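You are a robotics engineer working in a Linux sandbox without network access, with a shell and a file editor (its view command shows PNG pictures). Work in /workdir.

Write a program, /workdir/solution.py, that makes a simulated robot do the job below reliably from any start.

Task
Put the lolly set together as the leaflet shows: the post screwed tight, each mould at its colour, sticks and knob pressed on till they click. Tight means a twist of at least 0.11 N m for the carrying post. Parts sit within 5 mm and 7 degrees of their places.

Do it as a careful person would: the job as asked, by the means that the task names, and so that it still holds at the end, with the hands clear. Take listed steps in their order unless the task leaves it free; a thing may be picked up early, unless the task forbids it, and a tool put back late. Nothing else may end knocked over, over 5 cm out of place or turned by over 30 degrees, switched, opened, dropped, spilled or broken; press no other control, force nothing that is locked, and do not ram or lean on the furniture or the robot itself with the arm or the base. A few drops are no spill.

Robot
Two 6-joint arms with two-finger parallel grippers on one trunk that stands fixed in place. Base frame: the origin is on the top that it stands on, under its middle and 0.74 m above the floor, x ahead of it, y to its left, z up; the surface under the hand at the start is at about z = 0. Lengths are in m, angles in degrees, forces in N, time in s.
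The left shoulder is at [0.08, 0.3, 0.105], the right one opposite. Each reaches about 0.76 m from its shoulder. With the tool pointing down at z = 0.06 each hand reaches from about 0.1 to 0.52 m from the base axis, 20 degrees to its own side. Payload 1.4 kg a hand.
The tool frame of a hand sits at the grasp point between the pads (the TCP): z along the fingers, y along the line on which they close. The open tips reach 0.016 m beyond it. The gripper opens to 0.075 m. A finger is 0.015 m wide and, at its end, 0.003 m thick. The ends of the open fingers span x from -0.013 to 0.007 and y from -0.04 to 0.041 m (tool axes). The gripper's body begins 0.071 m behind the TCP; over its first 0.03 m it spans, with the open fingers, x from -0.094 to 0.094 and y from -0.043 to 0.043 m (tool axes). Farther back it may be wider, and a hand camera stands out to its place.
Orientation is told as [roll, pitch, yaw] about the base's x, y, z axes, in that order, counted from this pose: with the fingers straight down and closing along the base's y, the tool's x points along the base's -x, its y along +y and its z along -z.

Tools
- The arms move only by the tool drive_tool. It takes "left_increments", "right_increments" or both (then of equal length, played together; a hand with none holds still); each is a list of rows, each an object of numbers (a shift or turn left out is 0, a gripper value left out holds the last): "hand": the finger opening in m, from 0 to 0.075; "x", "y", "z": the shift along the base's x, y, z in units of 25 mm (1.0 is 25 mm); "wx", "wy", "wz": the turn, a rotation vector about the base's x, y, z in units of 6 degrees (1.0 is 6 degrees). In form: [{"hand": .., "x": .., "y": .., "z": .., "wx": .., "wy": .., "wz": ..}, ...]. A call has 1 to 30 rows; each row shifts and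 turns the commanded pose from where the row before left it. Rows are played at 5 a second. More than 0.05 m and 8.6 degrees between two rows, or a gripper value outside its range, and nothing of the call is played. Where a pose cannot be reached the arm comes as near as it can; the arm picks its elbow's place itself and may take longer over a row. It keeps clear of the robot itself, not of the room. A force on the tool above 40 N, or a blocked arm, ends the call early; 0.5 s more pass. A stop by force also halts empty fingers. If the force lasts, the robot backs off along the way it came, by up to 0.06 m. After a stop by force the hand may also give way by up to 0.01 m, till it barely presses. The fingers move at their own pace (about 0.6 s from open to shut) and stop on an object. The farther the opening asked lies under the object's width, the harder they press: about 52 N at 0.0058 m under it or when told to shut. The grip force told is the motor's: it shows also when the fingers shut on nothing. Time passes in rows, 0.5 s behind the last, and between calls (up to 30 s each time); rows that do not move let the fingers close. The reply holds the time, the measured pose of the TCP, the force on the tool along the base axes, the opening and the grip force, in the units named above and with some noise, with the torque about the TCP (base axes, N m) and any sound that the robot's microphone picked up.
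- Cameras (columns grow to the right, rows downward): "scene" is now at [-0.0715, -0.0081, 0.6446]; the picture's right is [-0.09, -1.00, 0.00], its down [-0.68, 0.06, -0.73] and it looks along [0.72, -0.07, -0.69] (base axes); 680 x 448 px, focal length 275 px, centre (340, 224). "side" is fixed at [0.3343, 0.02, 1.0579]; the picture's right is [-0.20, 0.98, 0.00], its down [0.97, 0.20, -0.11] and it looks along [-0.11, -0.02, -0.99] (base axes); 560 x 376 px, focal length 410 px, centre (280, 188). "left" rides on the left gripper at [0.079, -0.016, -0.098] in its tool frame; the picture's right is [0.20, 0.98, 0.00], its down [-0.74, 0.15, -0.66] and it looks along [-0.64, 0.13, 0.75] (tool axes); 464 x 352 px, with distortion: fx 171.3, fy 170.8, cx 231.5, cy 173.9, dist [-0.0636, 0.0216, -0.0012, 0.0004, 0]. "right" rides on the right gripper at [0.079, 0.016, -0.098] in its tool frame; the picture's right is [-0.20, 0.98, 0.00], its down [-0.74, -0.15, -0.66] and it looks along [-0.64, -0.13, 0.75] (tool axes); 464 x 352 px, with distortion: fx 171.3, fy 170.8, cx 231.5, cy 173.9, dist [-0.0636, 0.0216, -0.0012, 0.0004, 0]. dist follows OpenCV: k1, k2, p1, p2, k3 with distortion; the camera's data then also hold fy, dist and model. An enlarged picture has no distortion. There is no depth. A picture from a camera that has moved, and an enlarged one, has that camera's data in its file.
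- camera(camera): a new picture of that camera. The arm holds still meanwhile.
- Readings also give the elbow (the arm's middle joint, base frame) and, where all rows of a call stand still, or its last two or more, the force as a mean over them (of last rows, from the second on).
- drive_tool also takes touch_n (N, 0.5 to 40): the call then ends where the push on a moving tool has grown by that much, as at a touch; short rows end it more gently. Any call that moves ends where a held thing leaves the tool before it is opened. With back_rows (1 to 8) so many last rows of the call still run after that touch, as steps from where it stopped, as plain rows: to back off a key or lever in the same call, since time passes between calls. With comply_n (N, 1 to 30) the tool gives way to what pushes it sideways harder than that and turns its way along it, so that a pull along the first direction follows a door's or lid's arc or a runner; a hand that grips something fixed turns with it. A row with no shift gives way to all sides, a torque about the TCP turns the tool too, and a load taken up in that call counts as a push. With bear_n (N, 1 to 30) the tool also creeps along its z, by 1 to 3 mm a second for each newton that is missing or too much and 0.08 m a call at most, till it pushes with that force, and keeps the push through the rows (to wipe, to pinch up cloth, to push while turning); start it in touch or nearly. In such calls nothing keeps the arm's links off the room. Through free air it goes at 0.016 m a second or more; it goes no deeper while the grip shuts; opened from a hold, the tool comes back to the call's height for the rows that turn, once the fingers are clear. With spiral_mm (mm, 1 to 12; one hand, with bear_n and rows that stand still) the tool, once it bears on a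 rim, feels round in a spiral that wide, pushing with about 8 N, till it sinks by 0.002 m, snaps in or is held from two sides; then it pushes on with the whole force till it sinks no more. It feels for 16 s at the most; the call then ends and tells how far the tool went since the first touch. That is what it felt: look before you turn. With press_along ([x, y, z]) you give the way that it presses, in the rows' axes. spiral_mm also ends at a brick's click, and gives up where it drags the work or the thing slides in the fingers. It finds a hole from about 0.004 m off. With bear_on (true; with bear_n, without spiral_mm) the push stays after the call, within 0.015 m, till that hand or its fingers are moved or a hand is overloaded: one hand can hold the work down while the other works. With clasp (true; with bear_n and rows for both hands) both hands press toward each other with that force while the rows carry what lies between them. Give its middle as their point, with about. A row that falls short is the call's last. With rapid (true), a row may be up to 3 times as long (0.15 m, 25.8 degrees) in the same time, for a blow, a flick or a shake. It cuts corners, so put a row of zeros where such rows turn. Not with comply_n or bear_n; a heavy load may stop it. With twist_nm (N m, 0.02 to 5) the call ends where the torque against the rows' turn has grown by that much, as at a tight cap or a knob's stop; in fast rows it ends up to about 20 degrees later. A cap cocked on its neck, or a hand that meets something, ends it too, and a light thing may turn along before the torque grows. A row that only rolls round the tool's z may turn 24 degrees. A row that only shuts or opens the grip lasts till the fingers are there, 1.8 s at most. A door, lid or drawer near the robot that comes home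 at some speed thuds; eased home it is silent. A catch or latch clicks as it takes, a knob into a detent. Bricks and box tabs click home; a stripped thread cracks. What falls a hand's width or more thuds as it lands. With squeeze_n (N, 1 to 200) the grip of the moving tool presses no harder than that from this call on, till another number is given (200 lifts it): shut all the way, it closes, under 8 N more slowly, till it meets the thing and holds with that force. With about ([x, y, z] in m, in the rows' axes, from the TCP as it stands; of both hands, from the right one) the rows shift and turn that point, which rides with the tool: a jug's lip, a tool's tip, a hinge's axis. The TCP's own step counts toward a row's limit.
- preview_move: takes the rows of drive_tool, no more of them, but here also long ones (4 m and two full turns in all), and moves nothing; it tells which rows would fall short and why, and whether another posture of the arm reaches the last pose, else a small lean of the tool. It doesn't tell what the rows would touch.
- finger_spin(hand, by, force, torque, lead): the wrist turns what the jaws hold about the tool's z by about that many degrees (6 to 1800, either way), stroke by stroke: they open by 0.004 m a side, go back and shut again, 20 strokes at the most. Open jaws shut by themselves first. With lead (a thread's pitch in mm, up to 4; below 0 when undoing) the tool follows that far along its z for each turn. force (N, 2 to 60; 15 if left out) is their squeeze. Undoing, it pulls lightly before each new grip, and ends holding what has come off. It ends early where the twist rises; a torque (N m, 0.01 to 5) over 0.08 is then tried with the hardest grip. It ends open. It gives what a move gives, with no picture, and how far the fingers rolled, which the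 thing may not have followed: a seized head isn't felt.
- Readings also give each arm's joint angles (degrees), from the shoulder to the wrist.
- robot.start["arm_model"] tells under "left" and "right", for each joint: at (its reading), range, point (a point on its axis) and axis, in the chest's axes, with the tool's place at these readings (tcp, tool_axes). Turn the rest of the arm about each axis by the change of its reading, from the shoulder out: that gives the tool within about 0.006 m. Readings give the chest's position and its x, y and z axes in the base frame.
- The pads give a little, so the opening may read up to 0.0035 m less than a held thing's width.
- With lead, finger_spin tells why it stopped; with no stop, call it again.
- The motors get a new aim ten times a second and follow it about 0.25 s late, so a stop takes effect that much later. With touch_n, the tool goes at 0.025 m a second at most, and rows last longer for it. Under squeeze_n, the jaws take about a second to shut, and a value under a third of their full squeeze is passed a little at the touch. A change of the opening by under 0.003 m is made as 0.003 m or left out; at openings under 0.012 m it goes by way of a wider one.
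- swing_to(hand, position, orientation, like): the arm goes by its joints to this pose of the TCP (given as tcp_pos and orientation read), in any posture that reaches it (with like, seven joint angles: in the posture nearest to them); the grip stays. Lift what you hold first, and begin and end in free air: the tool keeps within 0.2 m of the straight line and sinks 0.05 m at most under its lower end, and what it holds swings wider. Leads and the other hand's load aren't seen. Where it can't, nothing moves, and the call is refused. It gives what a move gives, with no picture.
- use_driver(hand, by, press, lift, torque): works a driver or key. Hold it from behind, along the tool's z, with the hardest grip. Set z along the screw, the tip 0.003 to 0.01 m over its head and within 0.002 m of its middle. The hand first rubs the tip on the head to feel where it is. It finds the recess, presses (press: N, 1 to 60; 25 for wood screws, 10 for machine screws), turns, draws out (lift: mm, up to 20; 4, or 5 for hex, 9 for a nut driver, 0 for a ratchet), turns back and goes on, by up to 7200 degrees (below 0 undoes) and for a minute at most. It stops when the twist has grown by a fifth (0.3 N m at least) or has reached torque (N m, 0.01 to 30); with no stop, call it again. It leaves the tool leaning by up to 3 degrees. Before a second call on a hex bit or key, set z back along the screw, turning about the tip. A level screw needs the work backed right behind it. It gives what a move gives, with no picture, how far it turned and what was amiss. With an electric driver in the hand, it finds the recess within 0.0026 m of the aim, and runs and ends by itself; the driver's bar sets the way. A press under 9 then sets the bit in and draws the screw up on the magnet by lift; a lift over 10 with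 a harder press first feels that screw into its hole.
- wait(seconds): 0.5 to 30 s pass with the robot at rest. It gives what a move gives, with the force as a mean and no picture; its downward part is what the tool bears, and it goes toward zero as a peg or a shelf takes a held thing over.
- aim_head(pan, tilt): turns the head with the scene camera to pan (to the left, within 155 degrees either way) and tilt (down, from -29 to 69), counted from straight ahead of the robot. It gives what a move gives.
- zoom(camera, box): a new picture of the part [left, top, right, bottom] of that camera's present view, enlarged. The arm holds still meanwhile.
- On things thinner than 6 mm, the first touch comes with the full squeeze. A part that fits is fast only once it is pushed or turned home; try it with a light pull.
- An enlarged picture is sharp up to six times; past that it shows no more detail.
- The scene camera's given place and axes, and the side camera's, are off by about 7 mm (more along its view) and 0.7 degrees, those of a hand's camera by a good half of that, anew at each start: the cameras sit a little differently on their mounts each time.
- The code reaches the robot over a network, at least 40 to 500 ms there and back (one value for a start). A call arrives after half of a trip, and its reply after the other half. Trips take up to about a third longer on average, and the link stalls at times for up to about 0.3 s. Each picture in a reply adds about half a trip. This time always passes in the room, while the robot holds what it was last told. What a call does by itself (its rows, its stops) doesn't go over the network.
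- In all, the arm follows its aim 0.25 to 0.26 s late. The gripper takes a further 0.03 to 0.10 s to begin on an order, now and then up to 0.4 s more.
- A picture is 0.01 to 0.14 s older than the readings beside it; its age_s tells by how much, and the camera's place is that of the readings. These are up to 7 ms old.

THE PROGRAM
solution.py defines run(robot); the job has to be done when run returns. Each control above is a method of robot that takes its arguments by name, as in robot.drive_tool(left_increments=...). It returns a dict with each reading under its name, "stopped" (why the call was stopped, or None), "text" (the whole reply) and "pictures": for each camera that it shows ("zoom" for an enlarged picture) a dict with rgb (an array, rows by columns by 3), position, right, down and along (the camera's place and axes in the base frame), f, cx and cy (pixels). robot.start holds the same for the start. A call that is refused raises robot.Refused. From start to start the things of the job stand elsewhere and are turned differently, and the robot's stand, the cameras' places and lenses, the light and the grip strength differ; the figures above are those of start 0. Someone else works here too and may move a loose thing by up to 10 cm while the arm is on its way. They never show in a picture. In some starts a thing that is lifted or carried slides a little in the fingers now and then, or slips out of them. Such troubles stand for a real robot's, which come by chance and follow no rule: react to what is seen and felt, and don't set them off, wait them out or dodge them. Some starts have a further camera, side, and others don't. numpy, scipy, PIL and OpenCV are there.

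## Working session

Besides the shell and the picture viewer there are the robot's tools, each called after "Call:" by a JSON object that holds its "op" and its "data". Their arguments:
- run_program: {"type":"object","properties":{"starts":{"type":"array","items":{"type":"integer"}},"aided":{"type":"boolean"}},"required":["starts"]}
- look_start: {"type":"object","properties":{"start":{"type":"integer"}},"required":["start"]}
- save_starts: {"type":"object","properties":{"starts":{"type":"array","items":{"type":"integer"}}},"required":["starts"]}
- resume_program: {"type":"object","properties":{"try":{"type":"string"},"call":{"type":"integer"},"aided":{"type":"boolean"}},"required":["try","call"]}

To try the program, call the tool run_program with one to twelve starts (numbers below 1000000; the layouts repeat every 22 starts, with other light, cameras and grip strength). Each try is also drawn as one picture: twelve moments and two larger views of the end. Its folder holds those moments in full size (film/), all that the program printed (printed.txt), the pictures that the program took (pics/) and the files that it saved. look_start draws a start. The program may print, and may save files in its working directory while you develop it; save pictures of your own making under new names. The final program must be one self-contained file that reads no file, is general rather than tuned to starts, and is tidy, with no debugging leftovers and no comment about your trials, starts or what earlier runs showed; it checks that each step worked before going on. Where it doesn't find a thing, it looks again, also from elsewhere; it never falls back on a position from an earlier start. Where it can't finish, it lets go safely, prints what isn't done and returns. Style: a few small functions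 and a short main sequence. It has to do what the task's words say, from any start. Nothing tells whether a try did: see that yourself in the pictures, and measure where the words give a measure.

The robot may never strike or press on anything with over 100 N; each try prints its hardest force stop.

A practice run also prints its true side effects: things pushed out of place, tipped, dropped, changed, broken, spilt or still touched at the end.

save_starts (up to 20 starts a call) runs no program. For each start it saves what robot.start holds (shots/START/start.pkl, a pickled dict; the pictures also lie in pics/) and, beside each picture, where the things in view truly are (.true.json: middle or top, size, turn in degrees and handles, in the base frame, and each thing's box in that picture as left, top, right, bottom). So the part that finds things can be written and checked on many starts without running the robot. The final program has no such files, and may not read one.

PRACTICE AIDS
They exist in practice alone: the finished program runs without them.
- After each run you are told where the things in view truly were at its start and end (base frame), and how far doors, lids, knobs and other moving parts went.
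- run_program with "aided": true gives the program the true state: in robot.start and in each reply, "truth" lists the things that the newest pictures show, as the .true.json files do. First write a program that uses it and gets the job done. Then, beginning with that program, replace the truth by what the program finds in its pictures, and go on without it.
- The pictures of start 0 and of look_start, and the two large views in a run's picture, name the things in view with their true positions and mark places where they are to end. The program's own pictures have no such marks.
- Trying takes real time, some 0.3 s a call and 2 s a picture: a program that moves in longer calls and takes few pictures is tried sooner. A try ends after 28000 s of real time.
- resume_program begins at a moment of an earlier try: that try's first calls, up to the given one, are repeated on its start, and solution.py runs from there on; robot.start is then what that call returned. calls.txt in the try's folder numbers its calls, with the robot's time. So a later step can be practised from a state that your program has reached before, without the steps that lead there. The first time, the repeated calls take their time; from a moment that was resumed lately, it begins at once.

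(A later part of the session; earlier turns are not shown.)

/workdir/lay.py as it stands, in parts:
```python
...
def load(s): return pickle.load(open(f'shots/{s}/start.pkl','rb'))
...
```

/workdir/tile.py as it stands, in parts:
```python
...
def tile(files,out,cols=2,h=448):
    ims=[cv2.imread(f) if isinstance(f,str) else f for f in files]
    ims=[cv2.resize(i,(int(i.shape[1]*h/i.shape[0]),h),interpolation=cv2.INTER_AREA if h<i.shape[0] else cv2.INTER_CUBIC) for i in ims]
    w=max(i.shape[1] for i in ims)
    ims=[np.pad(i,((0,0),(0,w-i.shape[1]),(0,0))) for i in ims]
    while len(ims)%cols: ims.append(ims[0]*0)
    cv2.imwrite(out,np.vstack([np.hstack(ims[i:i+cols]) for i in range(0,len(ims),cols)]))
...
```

Call:
{"op": "run_program", "data": {"starts": [5,11,15,18]}}

```text
start 5: the program ran to its end; ended at 17 s after 12 calls; force stops 0; side effects: none; picture: runs/008_start5/film.png
truly, at the start (base frame, m): lolly stand middle [0.326, -0.056, 0.023], turned 4.0 degrees; red lolly mould middle [0.346, 0.169, 0.049], turned -92.0 degrees; orange lolly mould middle [0.263, 0.097, 0.049], turned -92.0 degrees; yellow lolly mould middle [0.348, 0.243, 0.049], turned -92.0 degrees; green lolly mould middle [0.266, 0.171, 0.049], turned -92.0 degrees; blue lolly mould middle [0.343, 0.095, 0.049], turned -92.0 degrees; purple lolly mould middle [0.268, 0.245, 0.049], turned -92.0 degrees; carrying post middle [0.398, -0.36, 0.072], turned -90.0 degrees; ball knob middle [0.398, -0.27, 0.056], turned -90.0 degrees; red lolly stick middle [0.149, -0.414, 0.02], turned -118.0 degrees; orange lolly stick middle [0.315, -0.389, 0.056], turned -90.0 degrees; yellow lolly stick middle [0.235, -0.241, 0.056], turned -90.0 degrees; green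 lolly stick middle [0.315, -0.315, 0.056], turned -90.0 degrees; blue lolly stick middle [0.235, -0.315, 0.056], turned -90.0 degrees; purple lolly stick middle [0.315, -0.241, 0.056], turned -90.0 degrees; tall drainer middle [0.32, -0.315, 0.032], turned -90.0 degrees
truly, at the end (base frame, m): lolly stand middle [0.326, -0.056, 0.023], turned 4.0 degrees; red lolly mould middle [0.346, 0.169, 0.049], turned -92.0 degrees; orange lolly mould middle [0.263, 0.097, 0.049], turned -92.0 degrees; yellow lolly mould middle [0.348, 0.243, 0.049], turned -92.0 degrees; green lolly mould middle [0.266, 0.171, 0.049], turned -92.0 degrees; blue lolly mould middle [0.343, 0.095, 0.049], turned -92.0 degrees; purple lolly mould middle [0.268, 0.245, 0.049], turned -92.0 degrees; carrying post middle [0.398, -0.36, 0.072], turned -90.0 degrees; ball knob middle [0.398, -0.27, 0.056], turned -90.0 degrees; red lolly stick middle [0.149, -0.414, 0.02], turned -118.0 degrees; orange lolly stick middle [0.315, -0.389, 0.056], turned -90.0 degrees; yellow lolly stick middle [0.235, -0.241, 0.056], turned -90.0 degrees; green lolly stick middle [0.315, -0.315, 0.056], turned -90.0 degrees; blue lolly stick middle [0.235, -0.315, 0.056], turned -90.0 degrees; purple lolly stick middle [0.315, -0.241, 0.056], turned -90.0 degrees; tall drainer middle [0.32, -0.315, 0.032], turned -90.0 degrees

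start 11: the program ran to its end; ended at 18 s after 12 calls; force stops 0; side effects: none; picture: runs/008_start11/film.png
truly, at the start (base frame, m): lolly stand middle [0.328, -0.055, 0.023], turned 73.0 degrees; red lolly mould middle [0.35, 0.195, 0.049], turned -90.0 degrees; orange lolly mould middle [0.27, 0.121, 0.049], turned -90.0 degrees; yellow lolly mould middle [0.374, 0.32, 0.044], turned 174.0 degrees; green lolly mould middle [0.224, 0.226, 0.044], turned -98.0 degrees; blue lolly mould middle [0.35, 0.121, 0.049], turned -90.0 degrees; purple lolly mould middle [0.27, 0.269, 0.049], turned -90.0 degrees; carrying post middle [0.398, -0.36, 0.072], turned -90.0 degrees; ball knob middle [0.398, -0.27, 0.056], turned -90.0 degrees; orange lolly stick middle [0.315, -0.389, 0.056], turned -90.0 degrees; yellow lolly stick middle [0.235, -0.241, 0.056], turned -90.0 degrees; green lolly stick middle [0.315, -0.315, 0.056], turned -90.0 degrees; blue lolly stick middle [0.235, -0.315, 0.056], turned -90.0 degrees; purple lolly stick middle [0.315, -0.241, 0.056], turned -90.0 degrees; tall drainer middle [0.32, -0.315, 0.032], turned -90.0 degrees; low drainer middle [0.31, 0.195, 0.007], turned -90.0 degrees
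truly, at the end (base frame, m): lolly stand middle [0.328, -0.055, 0.023], turned 73.0 degrees; red lolly mould middle [0.35, 0.195, 0.049], turned -90.0 degrees; orange lolly mould middle [0.27, 0.121, 0.049], turned -90.0 degrees; yellow lolly mould middle [0.374, 0.32, 0.044], turned 174.0 degrees; green lolly mould middle [0.224, 0.226, 0.044], turned -98.0 degrees; blue lolly mould middle [0.35, 0.121, 0.049], turned -90.0 degrees; purple lolly mould middle [0.27, 0.269, 0.049], turned -90.0 degrees; carrying post middle [0.398, -0.36, 0.072], turned -90.0 degrees; ball knob middle [0.398, -0.27, 0.056], turned -90.0 degrees; red lolly stick middle [0.16, -0.415, 0.02], turned -111.0 degrees; orange lolly stick middle [0.315, -0.389, 0.056], turned -90.0 degrees; yellow lolly stick middle [0.235, -0.241, 0.056], turned -90.0 degrees; green lolly stick middle [0.315, -0.315, 0.056], turned -90.0 degrees; blue lolly stick middle [0.235, -0.315, 0.056], turned -90.0 degrees; purple lolly stick middle [0.315, -0.241, 0.056], turned -90.0 degrees; low drainer middle [0.31, 0.195, 0.007], turned -90.0 degrees

start 15: the program ran to its end; ended at 17 s after 12 calls; force stops 0; side effects: none; picture: runs/008_start15/film.png
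truly, at the start (base frame, m): lolly stand middle [0.4, -0.011, 0.023], turned -85.0 degrees; red lolly mould middle [0.39, 0.264, 0.049], turned -88.0 degrees; orange lolly mould middle [0.312, 0.188, 0.049], turned -88.0 degrees; yellow lolly mould middle [0.387, 0.338, 0.049], turned -88.0 degrees; green lolly mould middle [0.31, 0.261, 0.049], turned -88.0 degrees; blue lolly mould middle [0.392, 0.19, 0.049], turned -88.0 degrees; purple lolly mould middle [0.307, 0.335, 0.049], turned -88.0 degrees; carrying post middle [0.426, -0.326, 0.072], turned -97.0 degrees; ball knob middle [0.438, -0.237, 0.056], turned -97.0 degrees; red lolly stick middle [0.261, -0.334, 0.056], turned -97.0 degrees; orange lolly stick middle [0.34, -0.344, 0.056], turned -97.0 degrees; yellow lolly stick middle [0.28, -0.187, 0.056], turned -97.0 degrees; green lolly stick middle [0.35, -0.271, 0.056], turned -97.0 degrees; blue lolly stick middle [0.27, -0.26, 0.056], turned -97.0 degrees; purple lolly stick middle [0.359, -0.197, 0.056], turned -97.0 degrees; tall drainer middle [0.355, -0.271, 0.032], turned -97.0 degrees
truly, at the end (base frame, m): lolly stand middle [0.4, -0.011, 0.023], turned -85.0 degrees; red lolly mould middle [0.39, 0.264, 0.049], turned -88.0 degrees; orange lolly mould middle [0.312, 0.188, 0.049], turned -88.0 degrees; yellow lolly mould middle [0.387, 0.338, 0.049], turned -88.0 degrees; green lolly mould middle [0.31, 0.261, 0.049], turned -88.0 degrees; blue lolly mould middle [0.392, 0.19, 0.049], turned -88.0 degrees; purple lolly mould middle [0.307, 0.335, 0.049], turned -88.0 degrees; carrying post middle [0.426, -0.326, 0.072], turned -97.0 degrees; ball knob middle [0.438, -0.237, 0.056], turned -97.0 degrees; red lolly stick middle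 [0.261, -0.334, 0.056], turned -97.0 degrees; orange lolly stick middle [0.34, -0.344, 0.056], turned -97.0 degrees; yellow lolly stick middle [0.28, -0.187, 0.056], turned -97.0 degrees; green lolly stick middle [0.35, -0.271, 0.056], turned -97.0 degrees; blue lolly stick middle [0.27, -0.26, 0.056], turned -97.0 degrees; purple lolly stick middle [0.359, -0.197, 0.056], turned -97.0 degrees; low drainer middle [0.35, 0.263, 0.007], turned -88.0 degrees

start 18: the program ran to its end; ended at 16 s after 12 calls; force stops 0; side effects: none; picture: runs/008_start18/film.png
truly, at the start (base frame, m): lolly stand middle [0.405, 0.014, 0.023], turned -177.0 degrees; red lolly mould middle [0.4, 0.222, 0.049], turned -91.0 degrees; orange lolly mould middle [0.319, 0.149, 0.049], turned -91.0 degrees; yellow lolly mould middle [0.401, 0.296, 0.049], turned -91.0 degrees; green lolly mould middle [0.32, 0.223, 0.049], turned -91.0 degrees; blue lolly mould middle [0.399, 0.148, 0.049], turned -91.0 degrees; purple lolly mould middle [0.321, 0.297, 0.049], turned -91.0 degrees; carrying post middle [0.431, -0.29, 0.072], turned -96.0 degrees; ball knob middle [0.44, -0.202, 0.056], turned -96.0 degrees; red lolly stick middle [0.265, -0.303, 0.056], turned -96.0 degrees; orange lolly stick middle [0.345, -0.311, 0.056], turned -96.0 degrees; yellow lolly stick middle [0.281, -0.156, 0.056], turned -96.0 degrees; green lolly stick middle [0.353, -0.238, 0.056], turned -96.0 degrees; blue lolly stick middle [0.273, -0.23, 0.056], turned -96.0 degrees; purple lolly stick middle [0.36, -0.164, 0.056], turned -96.0 degrees; tall drainer middle [0.358, -0.238, 0.032], turned -96.0 degrees
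truly, at the end (base frame, m): lolly stand middle [0.405, 0.014, 0.023], turned -177.0 degrees; red lolly mould middle [0.4, 0.222, 0.049], turned -91.0 degrees; orange lolly mould middle [0.319, 0.149, 0.049], turned -91.0 degrees; yellow lolly mould middle [0.401, 0.296, 0.049], turned -91.0 degrees; green lolly mould middle [0.32, 0.223, 0.049], turned -91.0 degrees; blue lolly mould middle [0.399, 0.148, 0.049], turned -91.0 degrees; purple lolly mould middle [0.321, 0.297, 0.049], turned -91.0 degrees; carrying post middle [0.43, -0.291, 0.072], turned -96.0 degrees; ball knob middle [0.44, -0.202, 0.056], turned -96.0 degrees; red lolly stick middle [0.265, -0.303, 0.056], turned -96.0 degrees; orange lolly stick middle [0.345, -0.311, 0.056], turned -96.0 degrees; yellow lolly stick middle [0.281, -0.156, 0.056], turned -96.0 degrees; green lolly stick middle [0.353, -0.238, 0.056], turned -96.0 degrees; blue lolly stick middle [0.273, -0.23, 0.056], turned -96.0 degrees; purple lolly stick middle [0.36, -0.164, 0.056], turned -96.0 degrees; tall drainer middle [0.358, -0.238, 0.032], turned -96.0 degrees
```

```bash
cd /workdir; ls; cat src/kin.py
```

```text
calib.py
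dev.py
dims.py
lay.py
pics
runs
sheet.py
shots
solution.py
src
start0
tile.py
import cv2
import numpy as np
from scipy.spatial import ConvexHull
from scipy.spatial.transform import Rotation

# ---------------------------------------------------------------- geometry

UP = np.array([0.0, 0.0, 1.0])


def unit(v):
    v = np.asarray(v, float)
    return v / np.maximum(np.linalg.norm(v, axis=-1, keepdims=True), 1e-12)


def rot(vector):
    """Rotation matrix of a rotation vector in radians."""
    return cv2.Rodrigues(np.asarray(vector, float))[0]


def rotvec(t):
    return Rotation.from_matrix(t[:3, :3]).as_rotvec()


def pose(position=(0, 0, 0), rotation=None):
    t = np.eye(4)
    t[:3, 3] = position
    if rotation is not None:
        t[:3, :3] = rotation[:3, :3]
    return t


def shift(x=0.0, y=0.0, z=0.0):
    return pose((x, y, z))


def turn(axis, degrees):
    i = "xyz".index(axis)
    j, k = (i + 1) % 3, (i + 2) % 3
    t, a = np.eye(4), np.radians(degrees)
    t[j, j] = t[k, k] = np.cos(a)
    t[k, j], t[j, k] = np.sin(a), -np.sin(a)
    return t


def inv(t):
    return pose(-t[:3, :3].T @ t[:3, 3], t[:3, :3].T)


def apply(t, points):
    return np.asarray(points, float) @ t[:3, :3].T + t[:3, 3]


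def step_between(a, b):
    """Shift (m) and turn (rad), along the base's axes, that take pose a to pose b."""
    return np.r_[b[:3, 3] - a[:3, 3], rotvec(b[:3, :3] @ a[:3, :3].T)]


def stepped(a, step):
    return pose(a[:3, 3] + step[:3], rot(step[3:]) @ a[:3, :3])


def yaw_of(t):
    return np.degrees(np.arctan2(t[1, 0], t[0, 0]))


def tilt_of(t):
    return np.degrees(np.arccos(np.clip(t[2, 2], -1, 1)))


def wrap(degrees, period=360):
    return (degrees + period / 2) % period - period / 2


DOWN = turn("y", 180)

# ---------------------------------------------------------------- arm model

UPPER_ARM, FOREARM, WRIST_DROP = 0.264, (0.245, 0.06), 0.074
SHOULDER = shift(0.02, 0, 0.105)
FLANGE = shift(-0.044, 0, -0.1663) @ DOWN
JOINT_RANGE = np.array([[-148, 148], [-88, 118], [2, 175], [-88, 88], [-88, 88], [-118, 118]], float)


def link_frames(base, q):
    """Frames of shoulder, elbow, wrist, wrist centre and tool at the joint angles q (degrees)."""
    shoulder = base @ turn("z", q[0]) @ SHOULDER @ turn("y", q[1])
    elbow = shoulder @ shift(z=UPPER_ARM) @ turn("y", q[2] - 90)
    wrist = elbow @ shift(FOREARM[0], 0, FOREARM[1]) @ turn("y", q[3] - 90)
    centre = wrist @ shift(z=-WRIST_DROP) @ turn("x", -q[4])
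    return shoulder, elbow, wrist, centre, centre @ turn("z", -q[5]) @ FLANGE


def forward(base, q):
    return link_frames(base, q)[-1]


def inverse(base, tool):
    """Joint angles for a pose of the tool; None where it lies beyond the arm's length."""
    centre = inv(base) @ tool @ inv(FLANGE)
    yaw = np.degrees(np.arctan2(centre[1, 3], centre[0, 3]))
    m = inv(SHOULDER) @ turn("z", -yaw) @ centre
    pitch = np.arctan2(m[0, 2], m[2, 2])
    x, z = m[0, 3] + WRIST_DROP * np.sin(pitch), m[2, 3] + WRIST_DROP * np.cos(pitch)
    fore = np.hypot(*FOREARM)
    c = (x * x + z * z - UPPER_ARM ** 2 - fore ** 2) / (2 * UPPER_ARM * fore)
    if abs(c) >= 1:
        return None
    bend = np.arccos(c)
    lean = np.arctan2(x, z) - np.arctan2(fore * np.sin(bend), UPPER_ARM + fore * c)
    elbow = bend + np.arctan2(FOREARM[1], FOREARM[0])
    angles = [lean, elbow, pitch + np.pi - lean - elbow, np.arcsin(m[1, 2]), -np.arctan2(m[1, 0], m[1, 1])]
    return np.r_[yaw, wrap(np.degrees(angles))]


def margin(q):
    """Degrees that the joints keep from their ends."""
    return -90.0 if q is None else np.minimum(q - JOINT_RANGE[:, 0], JOINT_RANGE[:, 1] - q).min()


def read_pose(reply, side):
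    r = Rotation.from_euler("xyz", reply[side + "_orientation"], degrees=True).as_matrix()
    return pose(reply[side + "_tcp_pos"], r @ DOWN[:3, :3])
```

```bash
cd /workdir; cat src/fit.py; cat src/things.py; cat src/expbase.py; cat dev.py lay.py tile.py
```

```text
# ---------------------------------------------------------------- shapes and how they are fitted to pictures


def box(x, y, z):
    return np.array([(a, b, c) for a in x for b in y for c in z], float)


def ring(radius, z, sides=24):
    a = 2 * np.pi * np.arange(sides) / sides
    return np.c_[radius * np.cos(a), radius * np.sin(a), np.full(sides, z)]


def oblong(length, width, z, corner=0.0, at=(0, 0)):
    """Outline, counter-clockwise, of a level rectangle with rounded corners."""
    points = []
    for k, (sx, sy) in enumerate([(1, 1), (-1, 1), (-1, -1), (1, -1)]):
        for a in np.linspace(0, np.pi / 2, 5 if corner else 1) + k * np.pi / 2:
            points.append((at[0] + sx * (length / 2 - corner) + corner * np.cos(a),
                           at[1] + sy * (width / 2 - corner) + corner * np.sin(a), z))
    return np.array(points)


def along(a, b, spacing):
    n = max(1, int(round(np.linalg.norm(b - a) / spacing)))
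    return a + (b - a) * ((np.arange(n) + 0.5) / n)[:, None]


class Shape:
    """A thing as convex pieces (mm), with the outlines of its bright top faces (holes run clockwise)."""

    def __init__(self, pieces, faces=(), spacing=3.0, silhouette=True):
        self.pieces = [np.vstack(p) / 1000 for p in pieces]
        self.planes, edges = [], []
        for corners in self.pieces:
            hull = ConvexHull(corners)
            self.planes.append(np.unique(hull.equations.round(7), axis=0))
            for i, neighbours in enumerate(hull.neighbors):
                for k, j in enumerate(neighbours):
                    n, m = hull.equations[i, :3], hull.equations[j, :3]
                    if j > i and n @ m < 0.99999:
                        a, b = corners[np.delete(hull.simplices[i], k)]
                        edges += [(p, unit(b - a), n, m, n + m) for p in along(a, b, spacing / 1000)]
        self.skin = np.array([e[0] for e in edges])
        edges = edges if silhouette else []
        self.drawn = np.zeros(len(edges), bool)
        for outline in faces:
            for a, b in zip(outline / 1000, np.roll(outline, -1, 0) / 1000):
                t = unit(b - a)
                edges += [(p, t, UP, -UP, np.cross(t, UP)) for p in along(a, b, spacing / 1000)]
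        self.drawn = np.r_[self.drawn, np.ones(len(edges) - len(self.drawn), bool)]
        if edges:
            self.points, self.tangents, self.first, self.second, self.outward = map(np.array, zip(*edges))
        corners = np.vstack(self.pieces)
        self.centre = (corners.min(0) + corners.max(0)) / 2
        self.radius = np.linalg.norm(corners - self.centre, axis=1).max()

    def distance(self, points):
        """How far points in the shape's own frame lie outside it, at the least."""
        return np.min([(points @ p[:, :3].T + p[:, 3]).max(1) for p in self.planes], axis=0)

    def hides(self, eye, points, grow):
        """Which points the shape, grown by so much, hides from the eye (all in its own frame)."""
        hidden = np.zeros(len(points), bool)
        for p in self.planes:
            start = p[:, :3] @ eye + p[:, 3] - grow
            rate = (points - eye) @ p[:, :3].T
            t = -start / np.where(np.abs(rate) < 1e-12, 1e-12, rate)
            enter = np.where(rate < 0, t, 0).max(1)
            hidden |= enter < np.where(rate >= 0, t, 1).min(1)
        return hidden


class View:
    """A picture without distortion, and the camera's frame in the base's."""

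    def __init__(self, picture, frame):
        self.rgb = cv2.GaussianBlur(picture["rgb"].astype(np.float32), (0, 0), 0.8)
        self.f, self.middle = picture["f"], np.array([picture["cx"], picture["cy"]]) - 0.5
        self.size = np.array(self.rgb.shape[1::-1])
        self.frame = frame
        self.blockers = []
        self.maps = {}

    def project(self, points):
        p = apply(inv(self.frame), points)
        return p[..., :2] / np.maximum(p[..., 2:], 1e-3) * self.f + self.middle

    def rays(self, pixels):
        p = (np.asarray(pixels, float) - self.middle) / self.f
        return np.concatenate([p, np.ones_like(p[..., :1])], -1) @ self.frame[:3, :3].T

    def on_level(self, pixels, z):
        rays, eye = self.rays(pixels), self.frame[:3, 3]
        return eye + rays * (z - eye[2]) / np.minimum(rays[..., 2:], -1e-3)

    def likeness(self, colour):
        if colour not in self.maps:
            self.maps[colour] = likeness(self.rgb, colour).astype(np.float32)
        return self.maps[colour]


def sample(image, pixels):
    p = pixels.astype(np.float32)
    return cv2.remap(image, p[..., 0], p[..., 1], cv2.INTER_LINEAR, borderMode=cv2.BORDER_REPLICATE)


def visible_edges(view, shape, at):
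    """Points of the shape's outline that the view shows: index, place, pixel and outward direction."""
    eye = apply(inv(at), view.frame[:3, 3])
    to_eye = eye - shape.points
    front, back = (shape.first * to_eye).sum(1) > 0, (shape.second * to_eye).sum(1) > 0
    index = np.flatnonzero(np.where(shape.drawn, front, front != back))
    local = shape.points[index]
    points = apply(at, local)
    pixels = view.project(points)
    keep = ((pixels > 3) & (pixels < view.size - 4)).all(1)
    beside = local + unit(shape.outward[index]) * 2e-4
    behind = eye + (beside - eye) * np.where(shape.drawn[index], 0.995, 3.0)[:, None]
    keep &= ~shape.hides(eye, behind, 0.0)
    for other, place, grow in view.blockers:
        to_other = inv(place)
        keep &= ~other.hides(apply(to_other, view.frame[:3, 3]), apply(to_other, points), grow)
    index, points, pixels = index[keep], points[keep], pixels[keep]
    tangent = view.project(points + shape.tangents[index] @ at[:3, :3].T * 1e-3) - pixels
    outward = view.project(points + shape.outward[index] @ at[:3, :3].T * 1e-3) - pixels
    normals = unit(tangent[:, ::-1] * (1, -1))
    return index, points, pixels, normals * np.where((normals * outward).sum(1) < 0, -1, 1)[:, None]


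def best_offset(view, colour, pixels, normals, reach):
    """The shift of the whole outline, in pixels, that lays it best on the edges of that colour."""
    stride = max(2.0, reach / 16)
    soft = cv2.GaussianBlur(view.likeness(colour), (0, 0), stride * 0.8)
    grid = np.arange(-reach, reach + 1e-6, stride)
    offsets = np.stack(np.meshgrid(grid, grid), -1).reshape(-1, 1, 2)
    few = slice(None, None, max(1, len(pixels) // 200))
    p, n = pixels[few] + offsets, normals[few] * stride * 1.5
    score = np.clip(sample(soft, p - n) - sample(soft, p + n), -0.1, 0.4).mean(1)
    return offsets[np.argmax(score * (1 - 0.15 * (offsets[:, 0] ** 2).sum(1) / reach ** 2)), 0]


def nearest_edges(view, colour, pixels, normals, drawn, reach):
    """For each point of an outline, how far out the picture's edge lies, and how clear it is (0 to 1)."""
    s = np.arange(-int(reach) - 4, int(reach) + 5, dtype=float)
    line = pixels[:, None] + normals[:, None] * s[:, None]
    rgb, like = sample(view.rgb, line), sample(view.likeness(colour), line)
    slope = np.linalg.norm(rgb[:, 2:] - rgb[:, :-2], axis=2)
    a, b, c = slope[:, 2:-4], slope[:, 3:-3], slope[:, 4:-2]
    inner, outer = rgb[:, 1:-7].sum(2), rgb[:, 7:-1].sum(2)
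    darker = np.clip(6 * (inner - outer) / (inner + 30), 0, 1) * (like[:, 2:-6] > 0.3)
    fades = np.clip(2 * (like[:, 1:-7] - like[:, 7:-1]), 0, 1)
    clear = np.where(drawn[:, None], np.maximum(darker, fades), fades) * np.clip(b / 14, 0, 1) * (b >= a) * (b > c)
    s = s[4:-4]
    best = np.argmax(clear * np.sqrt(b) / (1 + (s / reach) ** 2), axis=1)
    a, b, c, clear = (v[np.arange(len(best)), best] for v in (a, b, c, clear))
    return s[best] + np.clip(0.5 * (c - a) / np.maximum(2 * b - a - c, 1e-3), -0.5, 0.5), clear


class Fit:
    """Where a thing is, the share of its outline that was found, and how many points bear that out."""

    def __init__(self, at, share, count, spread):
        self.at, self.share, self.count, self.spread = at, share, count, spread


def fit(views, shape, colour, guess, slack, pivot=None, search=0.0, reach=0.004):
    """Move the shape from its guessed pose till its outline lies on the edges that the views show.

    slack is how far the guess may be off (mm and degrees), along and about the axes of the frame pivot."""
    pivot = guess @ pose(shape.centre) if pivot is None else pivot
    held, moved = inv(pivot) @ guess, np.zeros(6)
    prior = np.diag(1 / np.r_[np.array(slack[:3]) / 1000, np.radians(slack[3:])] ** 2)
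    rounds = ([None] if search else []) + list(np.geomspace(reach, 0.0007, 9))
    for wide in rounds:
        frame = pivot @ pose(moved[:3], rot(moved[3:]))
        matrix, vector, shown, count = prior.copy(), -prior @ moved, 0, 0
        for view in views:
            index, points, pixels, normals = visible_edges(view, shape, frame @ held)
            if len(index) < 4:
                continue
            scale = view.f / np.median(apply(inv(view.frame), points)[:, 2])
            if wide is None:
                miss = normals @ best_offset(view, colour, pixels, normals, search * scale)
                weight = np.full(len(miss), 0.02)
            else:
                span = max(2.5, wide * scale)
                miss, clear = nearest_edges(view, colour, pixels, normals, shape.drawn[index], span)
                weight = 0.25 * clear / (1 + (3 * miss / span) ** 2) ** 2 / max(1.0, span / 3)
                shown, count = shown + len(miss), count + np.sum((clear > 0.2) & (np.abs(miss) < span * 0.6))
            axes = pivot[:3, :3].T
            moves = [np.tile(a, (len(points), 1)) for a in axes] + [np.cross(a, points - frame[:3, 3]) for a in axes]
            slopes = ((view.project(points + 1e-5 * np.array(moves)) - pixels) * normals).sum(2) / 1e-5
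            matrix += (slopes * weight) @ slopes.T
            vector += (slopes * weight) @ miss
        moved += np.linalg.solve(matrix, vector)
    spread = np.sqrt(np.diag(np.linalg.inv(matrix))) * np.repeat([1000, np.degrees(1)], 3)
    return Fit(pivot @ pose(moved[:3], rot(moved[3:])) @ held, count / max(shown, 1), count, spread)

# ---------------------------------------------------------------- the things of the job (mm) and the robot's body

COLUMN, ROW, DECK, POCKET_FLOOR, STUD_TOP = 72, 40, 46, 20, 58
POCKETS = {"red": (-COLUMN, ROW), "orange": (0, ROW), "yellow": (COLUMN, ROW),
           "green": (-COLUMN, -ROW), "blue": (0, -ROW), "purple": (COLUMN, -ROW)}
STAND = Shape([[box((-110, 110), (-70, 70), (0, DECK))]],
              [oblong(220, 140, DECK)] + [oblong(43, 24.7, DECK, at=p)[::-1] for p in POCKETS.values()]
              + [oblong(36, 8, DECK + 0.2, at=(x, y * 61 / ROW))[::-1] for x, y in POCKETS.values()],
              spacing=4, silhouette=False)
MOULD = Shape([[oblong(38.5, 20, 0, 4.6), oblong(46, 26.8, 88, 7)]], [oblong(41.8, 22.6, 88, 5.6)[::-1]], spacing=2)
STICK = Shape([[oblong(23.6, 11.9, 1, 2.6), oblong(23.6, 11.9, 33.7, 2.6), oblong(17.2, 8.8, 39, 2.5)],
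               [oblong(53, 34, 0, 9), oblong(53, 34, 3, 9)],
               [oblong(41, 21.5, 1, 6), oblong(41, 21.5, -4, 6), oblong(37, 18, -6.5, 5)],
               [oblong(11, 3.2, 0, 1), oblong(11, 3.2, -51.8, 1), oblong(6.2, 3.2, -56, 1)]], spacing=1.5)
POST = Shape([[ring(8.1, 0), ring(8.1, 95)], [ring(13, 94.4, 8), ring(13, 124.6, 8)],
              [ring(5, 124), ring(5, 134.6), ring(3.6, 136)]], spacing=2)
KNOB = Shape([[ring(17 * np.cos(a), 28 + 17 * np.sin(a), 20) for a in np.linspace(-1.4, 1.4, 11)],
              [ring(10.5, 0, 20), ring(10.5, 18, 20)]], spacing=2)
LOW_RACK = Shape([[box((-110, 110), (-70, 70), (0, 14))]], spacing=5)
TALL_RACK = Shape([[box((-110, 110), (-115, 25), (0, 64))], [box((-110, 110), (24, 115), (0, 34))]], spacing=5)

# Hue, half the width of its band, and least saturation.
HUES = {"red": (1, 13, 0.4), "orange": (25, 11, 0.5), "yellow": (45, 12, 0.5), "green": (127, 30, 0.38),
        "teal": (182, 20, 0.4), "blue": (217, 16, 0.42), "purple": (270, 28, 0.3)}


def likeness(rgb, colour):
    """How much each pixel of a white-balanced picture looks like the colour, from 0 to 1."""
    hue, saturation, value = cv2.split(cv2.cvtColor(rgb, cv2.COLOR_RGB2HSV))
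    if colour == "white":
        low = rgb.min(2)
        return np.clip(low / np.percentile(low, 98), 0, 1) ** 2
    if colour == "grey":
        bluish = (rgb[..., 2] + 1) / (rgb[..., :2].max(2) + 1)
        return np.clip((bluish - 0.98) / 0.05, 0, 1) * np.clip((0.36 - saturation) / 0.1, 0, 1)
    middle, width, least = HUES[colour]
    return (np.clip(2.5 - 2 * np.abs(wrap(hue - middle)) / width, 0, 1)
            * np.clip(0.5 + (saturation - least) / 0.2, 0, 1) * np.clip((value - 12) / 15, 0, 1))


def white_of(rgb):
    """The colour cast of a picture, from the brightest pixels that are not clipped."""
    pixels = rgb.reshape(-1, 3).astype(np.float32)
    pixels = pixels[pixels.max(1) < 250]
    white = pixels[pixels.min(1) >= np.percentile(pixels.min(1), 94)].mean(0)
    return white / white.mean()
import pickle
np.set_printoptions(precision=2,suppress=True,linewidth=200)
class A:
    def __init__(s,robot,side):
        s.robot,s.side=robot,side;s.base=shift(.06,.3 if side=='left' else -.3)
        s.cmd=read_pose(robot.start,side);s.r=robot.start;s.cam=robot.start['pictures'][side]
        s.mount=inv(s.cmd)@campose(s.cam)
    def play(s,poses,hand=None,**kw):
        for i in range(0,len(poses),30):
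            rows=[]
            for p in poses[i:i+30]:
                d=step_between(s.cmd,p);s.cmd=p
                rows.append(dict(zip(('x','y','z','wx','wy','wz'),map(float,np.r_[d[:3]/.025,np.degrees(d[3:])/6]))))
            if hand is not None: rows[0]['hand']=hand
            s.r=s.robot.drive_tool(**{s.side+'_increments':rows},**kw)
            if s.r['stopped'] or any('reach' in k for k in s.r): print('!!',s.r['stopped'],[v for k,v in s.r.items() if 'reach' in k])
        return s.r
    def go(s,T,hand=None,speed=1,**kw):
        a,b=inverse(s.base,s.cmd),inverse(s.base,T)
        if margin(b)<0: print('unreach',b)
        ps=[forward(s.base,a+(b-a)*k) for k in np.linspace(0,1,21)]
        d=np.array([step_between(u,v) for u,v in zip(ps,ps[1:])])
        n=int(np.ceil(max(np.linalg.norm(d[:,:3],axis=1).max()*20/.035,np.degrees(np.linalg.norm(d[:,3:],axis=1).max())*20/7.5,.1)/speed))
        return s.play([forward(s.base,a+(b-a)*k) for k in np.linspace(0,1,n+1)[1:]],hand,**kw)
    def line(s,T,n=None,hand=None,**kw):
        d=step_between(s.cmd,T);c=s.cmd
        n=n or int(np.ceil(max(np.linalg.norm(d[:3])/.012,np.degrees(np.linalg.norm(d[3:]))/4,.1)))
        return s.play([stepped(c,d*k) for k in np.linspace(0,1,n+1)[1:]],hand,**kw)
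    def at(s): return read_pose(s.r,s.side)
    def q(s): return inverse(s.base,s.at())
    def zoom(s,p,size,cam=None):
        c=inv(s.at()@s.mount) if cam is None else inv(campose(cam));k=s.cam if cam is None else cam
        v=apply(c,p);u=k['cx']+k['f']*v[0]/v[2];w=k['cy']+k['f']*v[1]/v[2];H,W=k['rgb'].shape[:2]
        h=min(k['f']*size/v[2]/2,H/2);hw=h*W/H;u=np.clip(u,hw,W-hw);w=np.clip(w,h,H-h)
        return s.robot.zoom(camera=s.side if cam is None else 'scene',box=[int(u-hw),int(w-h),int(u+hw),int(w+h)])
def campose(p): return pose(p['position'],np.array([p['right'],p['down'],p['along']]).T)
def tool(p,yaw=0,tilt=0): return pose(p)@turn('z',yaw)@turn('y',-tilt)@DOWN
def true_pose(t): return pose(t['centre'])@turn('z',t['yaw'])@shift(z=-t['size'][2]/2)
import sys,pickle,glob,json
from tile import tile
def lib(*names):
    g={}
    for n in names: exec(compile(open(f'/workdir/src/{n}.py').read(),f'/workdir/src/{n}.py','exec'),g)
    return g
def draw(g,view,items,k=2):
    import cv2,numpy as np
    im=cv2.resize(np.clip(view.rgb,0,255).astype('u1')[:,:,::-1],None,fx=k,fy=k,interpolation=cv2.INTER_CUBIC)
    for shape,at,col in items:
        for p in g['visible_edges'](view,shape,at)[2]: cv2.circle(im,tuple(np.round(((p+.5)*k-.5)*16).astype(int)),16,col,-1,cv2.LINE_AA,4)
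    return im
import pickle,cv2,numpy as np,json
def load(s): return pickle.load(open(f'shots/{s}/start.pkl','rb'))
def truth(s):
    d=load(s);T={}
    for c in d['pictures']:
        for t in json.load(open(f'shots/{s}/pics/000_{c}.true.json'))['things']: T[t['name']]=t
    return T
COL=dict(red=(0,0,220),orange=(0,140,255),yellow=(0,210,230),green=(0,160,0),blue=(230,90,0),purple=(170,0,140))
if __name__=='__main__':
    ims=[]
    for s in range(22):
        T=truth(s); im=np.full((230,400,3),255,np.uint8)
        P=lambda x,y:(int(200-y*400),int(215-x*400))
        for y in(.3,-.3): cv2.circle(im,P(.06,y),18,(0,0,0),1)
        cv2.circle(im,P(0,0),20,(0,0,0),1)
        for n,t in T.items():
            c=np.array(t['centre'][:2]);a=np.radians(t['yaw']);R=np.array([[np.cos(a),-np.sin(a)],[np.sin(a),np.cos(a)]])
            sz=np.array(t['size'][:2])/2
            if t['tilt']>45: sz[1]=.047
            pts=np.array([P(*(c+R@(sz*k))) for k in [(1,1),(1,-1),(-1,-1),(-1,1)]])
            cv2.polylines(im,[pts],True,COL.get(n.split()[0],(90,90,90)),1)
            if 'stand' in n: cv2.line(im,P(*c),P(*(c+R@[0,.07])),(0,0,255),2)
        cv2.putText(im,str(s),(5,20),0,.7,(0,0,0),2);ims.append(im)
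        print(s,len(T),[(n.split()[0],t['centre'],t['yaw'],t['tilt']) for n,t in T.items() if 'mould' in n and t['centre'][2]<.047])
    from tile import tile
    tile(ims,'/tmp/a.png',4,230)
import sys,cv2,numpy as np
def tile(files,out,cols=2,h=448):
    ims=[cv2.imread(f) if isinstance(f,str) else f for f in files]
    ims=[cv2.resize(i,(int(i.shape[1]*h/i.shape[0]),h),interpolation=cv2.INTER_AREA if h<i.shape[0] else cv2.INTER_CUBIC) for i in ims]
    w=max(i.shape[1] for i in ims)
    ims=[np.pad(i,((0,0),(0,w-i.shape[1]),(0,0))) for i in ims]
    while len(ims)%cols: ims.append(ims[0]*0)
    cv2.imwrite(out,np.vstack([np.hstack(ims[i:i+cols]) for i in range(0,len(ims),cols)]))
if __name__=='__main__':
    tile(sys.argv[4:],sys.argv[1],int(sys.argv[2]),int(sys.argv[3]))
```

View /workdir/start0/pics/000_scene.png

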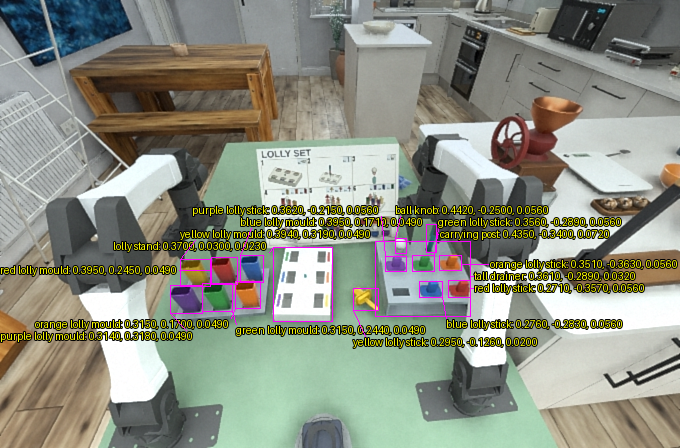

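```bash
cd /workdir; cat calib.py; cat src/exp4.py; python -c "
import pickle
from tile import tile
ims=[]
for s in (5,11,15,18):
    v=pickle.load(open(f'runs/008_start{s}/views.pkl','rb'))
    ims+= [x['pic']['rgb'][:,:,::-1].copy() for x in v]
tile(ims[:4],'/tmp/a.png',2,448)
"
```

```text
import sys;sys.path[:0]=['/workdir']
from dev import *
g=lib('kin','expbase');globals().update(g)
from scipy.optimize import least_squares
def grav(base,q):
    fr=link_frames(base,q);sh,el,wr,ce,to=fr
    ms=[(1.24,apply(sh,(0,0,.13)),1),(.85,apply(el,(.12,0,.05)),2),(.46,apply(wr,(0,0,-.04)),3),(.35,apply(ce,(0,0,-.02)),4),(.6,apply(to,(-.04,0,-.09)),5)]
    ax=[(base[:3,3],UP),(sh[:3,3],sh[:3,1]),(el[:3,3],el[:3,1]),(wr[:3,3],wr[:3,1]),(ce[:3,3],-ce[:3,0]),(ce[:3,3],-ce[:3,2])]
    return np.array([sum(m*np.cross(p-o,(0,0,-9.81))@a for m,p,k in ms if k>=j) for j,(o,a) in enumerate(ax)])
for s in sys.argv[1:]:
  D=pickle.load(open(f'/tmp/cal{s}.pkl','rb'))
  for side in('left','right'):
    d=[o for o in D if o['side']==side and o['share']>.85];base=shift(.06,.3 if side=='left' else -.3)
    mount=inv(d[0]['tool'])@d[0]['read'];ms=np.mean([step_between(mount,inv(o['tool'])@o['read']) for o in d],0);mount=stepped(mount,ms)
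    Q=[inverse(base,o['read']@inv(mount)) for o in d];G=[grav(base,q) for q in Q]
    for name,use in(('off',0),('off+grav',1),('off+grav+gain',2),('off+grav+sign',3)):
        def res(x):
            r=[]
            for o,q,gq in zip(d,Q,G):
                qq=q+x[:6]+(x[15:21]*gq if use else 0)+(x[21:27]*(q-Q[0])/50 if use==2 else 0)+(x[21:27]*np.tanh(gq/.05) if use==3 else 0)
                cam=forward(base,qq)@mount@pose(x[6:9]/1000,rot(np.radians(x[9:12])))
                S=o['S']@shift(x[12]/1000,x[13]/1000)@turn('z',x[14])
                e=step_between(S,cam@inv(o['seen'])) ; e[:3]=apply(cam@inv(o['seen']),(0,0,.046))-apply(S,(0,0,.046))
                r.append(np.r_[e[:3]*1000,np.degrees(e[3:])*4])
            return np.r_[np.ravel(r),x[:6]/3,x[6:9]/4,x[9:12]/.4,x[12:15]/.3,x[15:21]/2,x[21:27]/1]
        o=least_squares(res,np.zeros(27));r=o.fun[:len(d)*6].reshape(-1,6)
        print(s,side,len(d),name,'rms',r.std(0)/[1,1,1,4,4,4],'off',o.x[:6],'mnt',o.x[6:12],'g',o.x[15:21],o.x[21:27])
def run(robot):
    out=[]
    arms={s:A(robot,s) for s in('left','right')};L,R=arms['left'],arms['right']
    for s,a in arms.items():
        sg=1 if s=='left' else -1
        a.line(tool((.38,sg*.29,.2),0,25));a.go(tool((.3,sg*.29,.28),0,35))
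    robot.aim_head(pan=0,tilt=55);sc=robot.camera(camera='scene')['pictures']['scene']
    w=View(sc,campose(sc));p=w.project(box((.1,.5),(-.48,.44),(0,.12)));b=[int(v) for v in np.r_[np.maximum(p.min(0),0),np.minimum(p.max(0),w.size)]]
    for q in ((35,-45,125,40,0,0),(-20,-55,125,40,0,0)):
        for a,sg in((L,1),(R,-1)): a.go(forward(a.base,np.array(q)*(sg,1,1,1,1,1)))
        out.append(dict(pic=robot.zoom(camera='scene',box=b)['pictures']['zoom'],q={s:a.q() for s,a in arms.items()}))
    pickle.dump(out,open('views.pkl','wb'))
```

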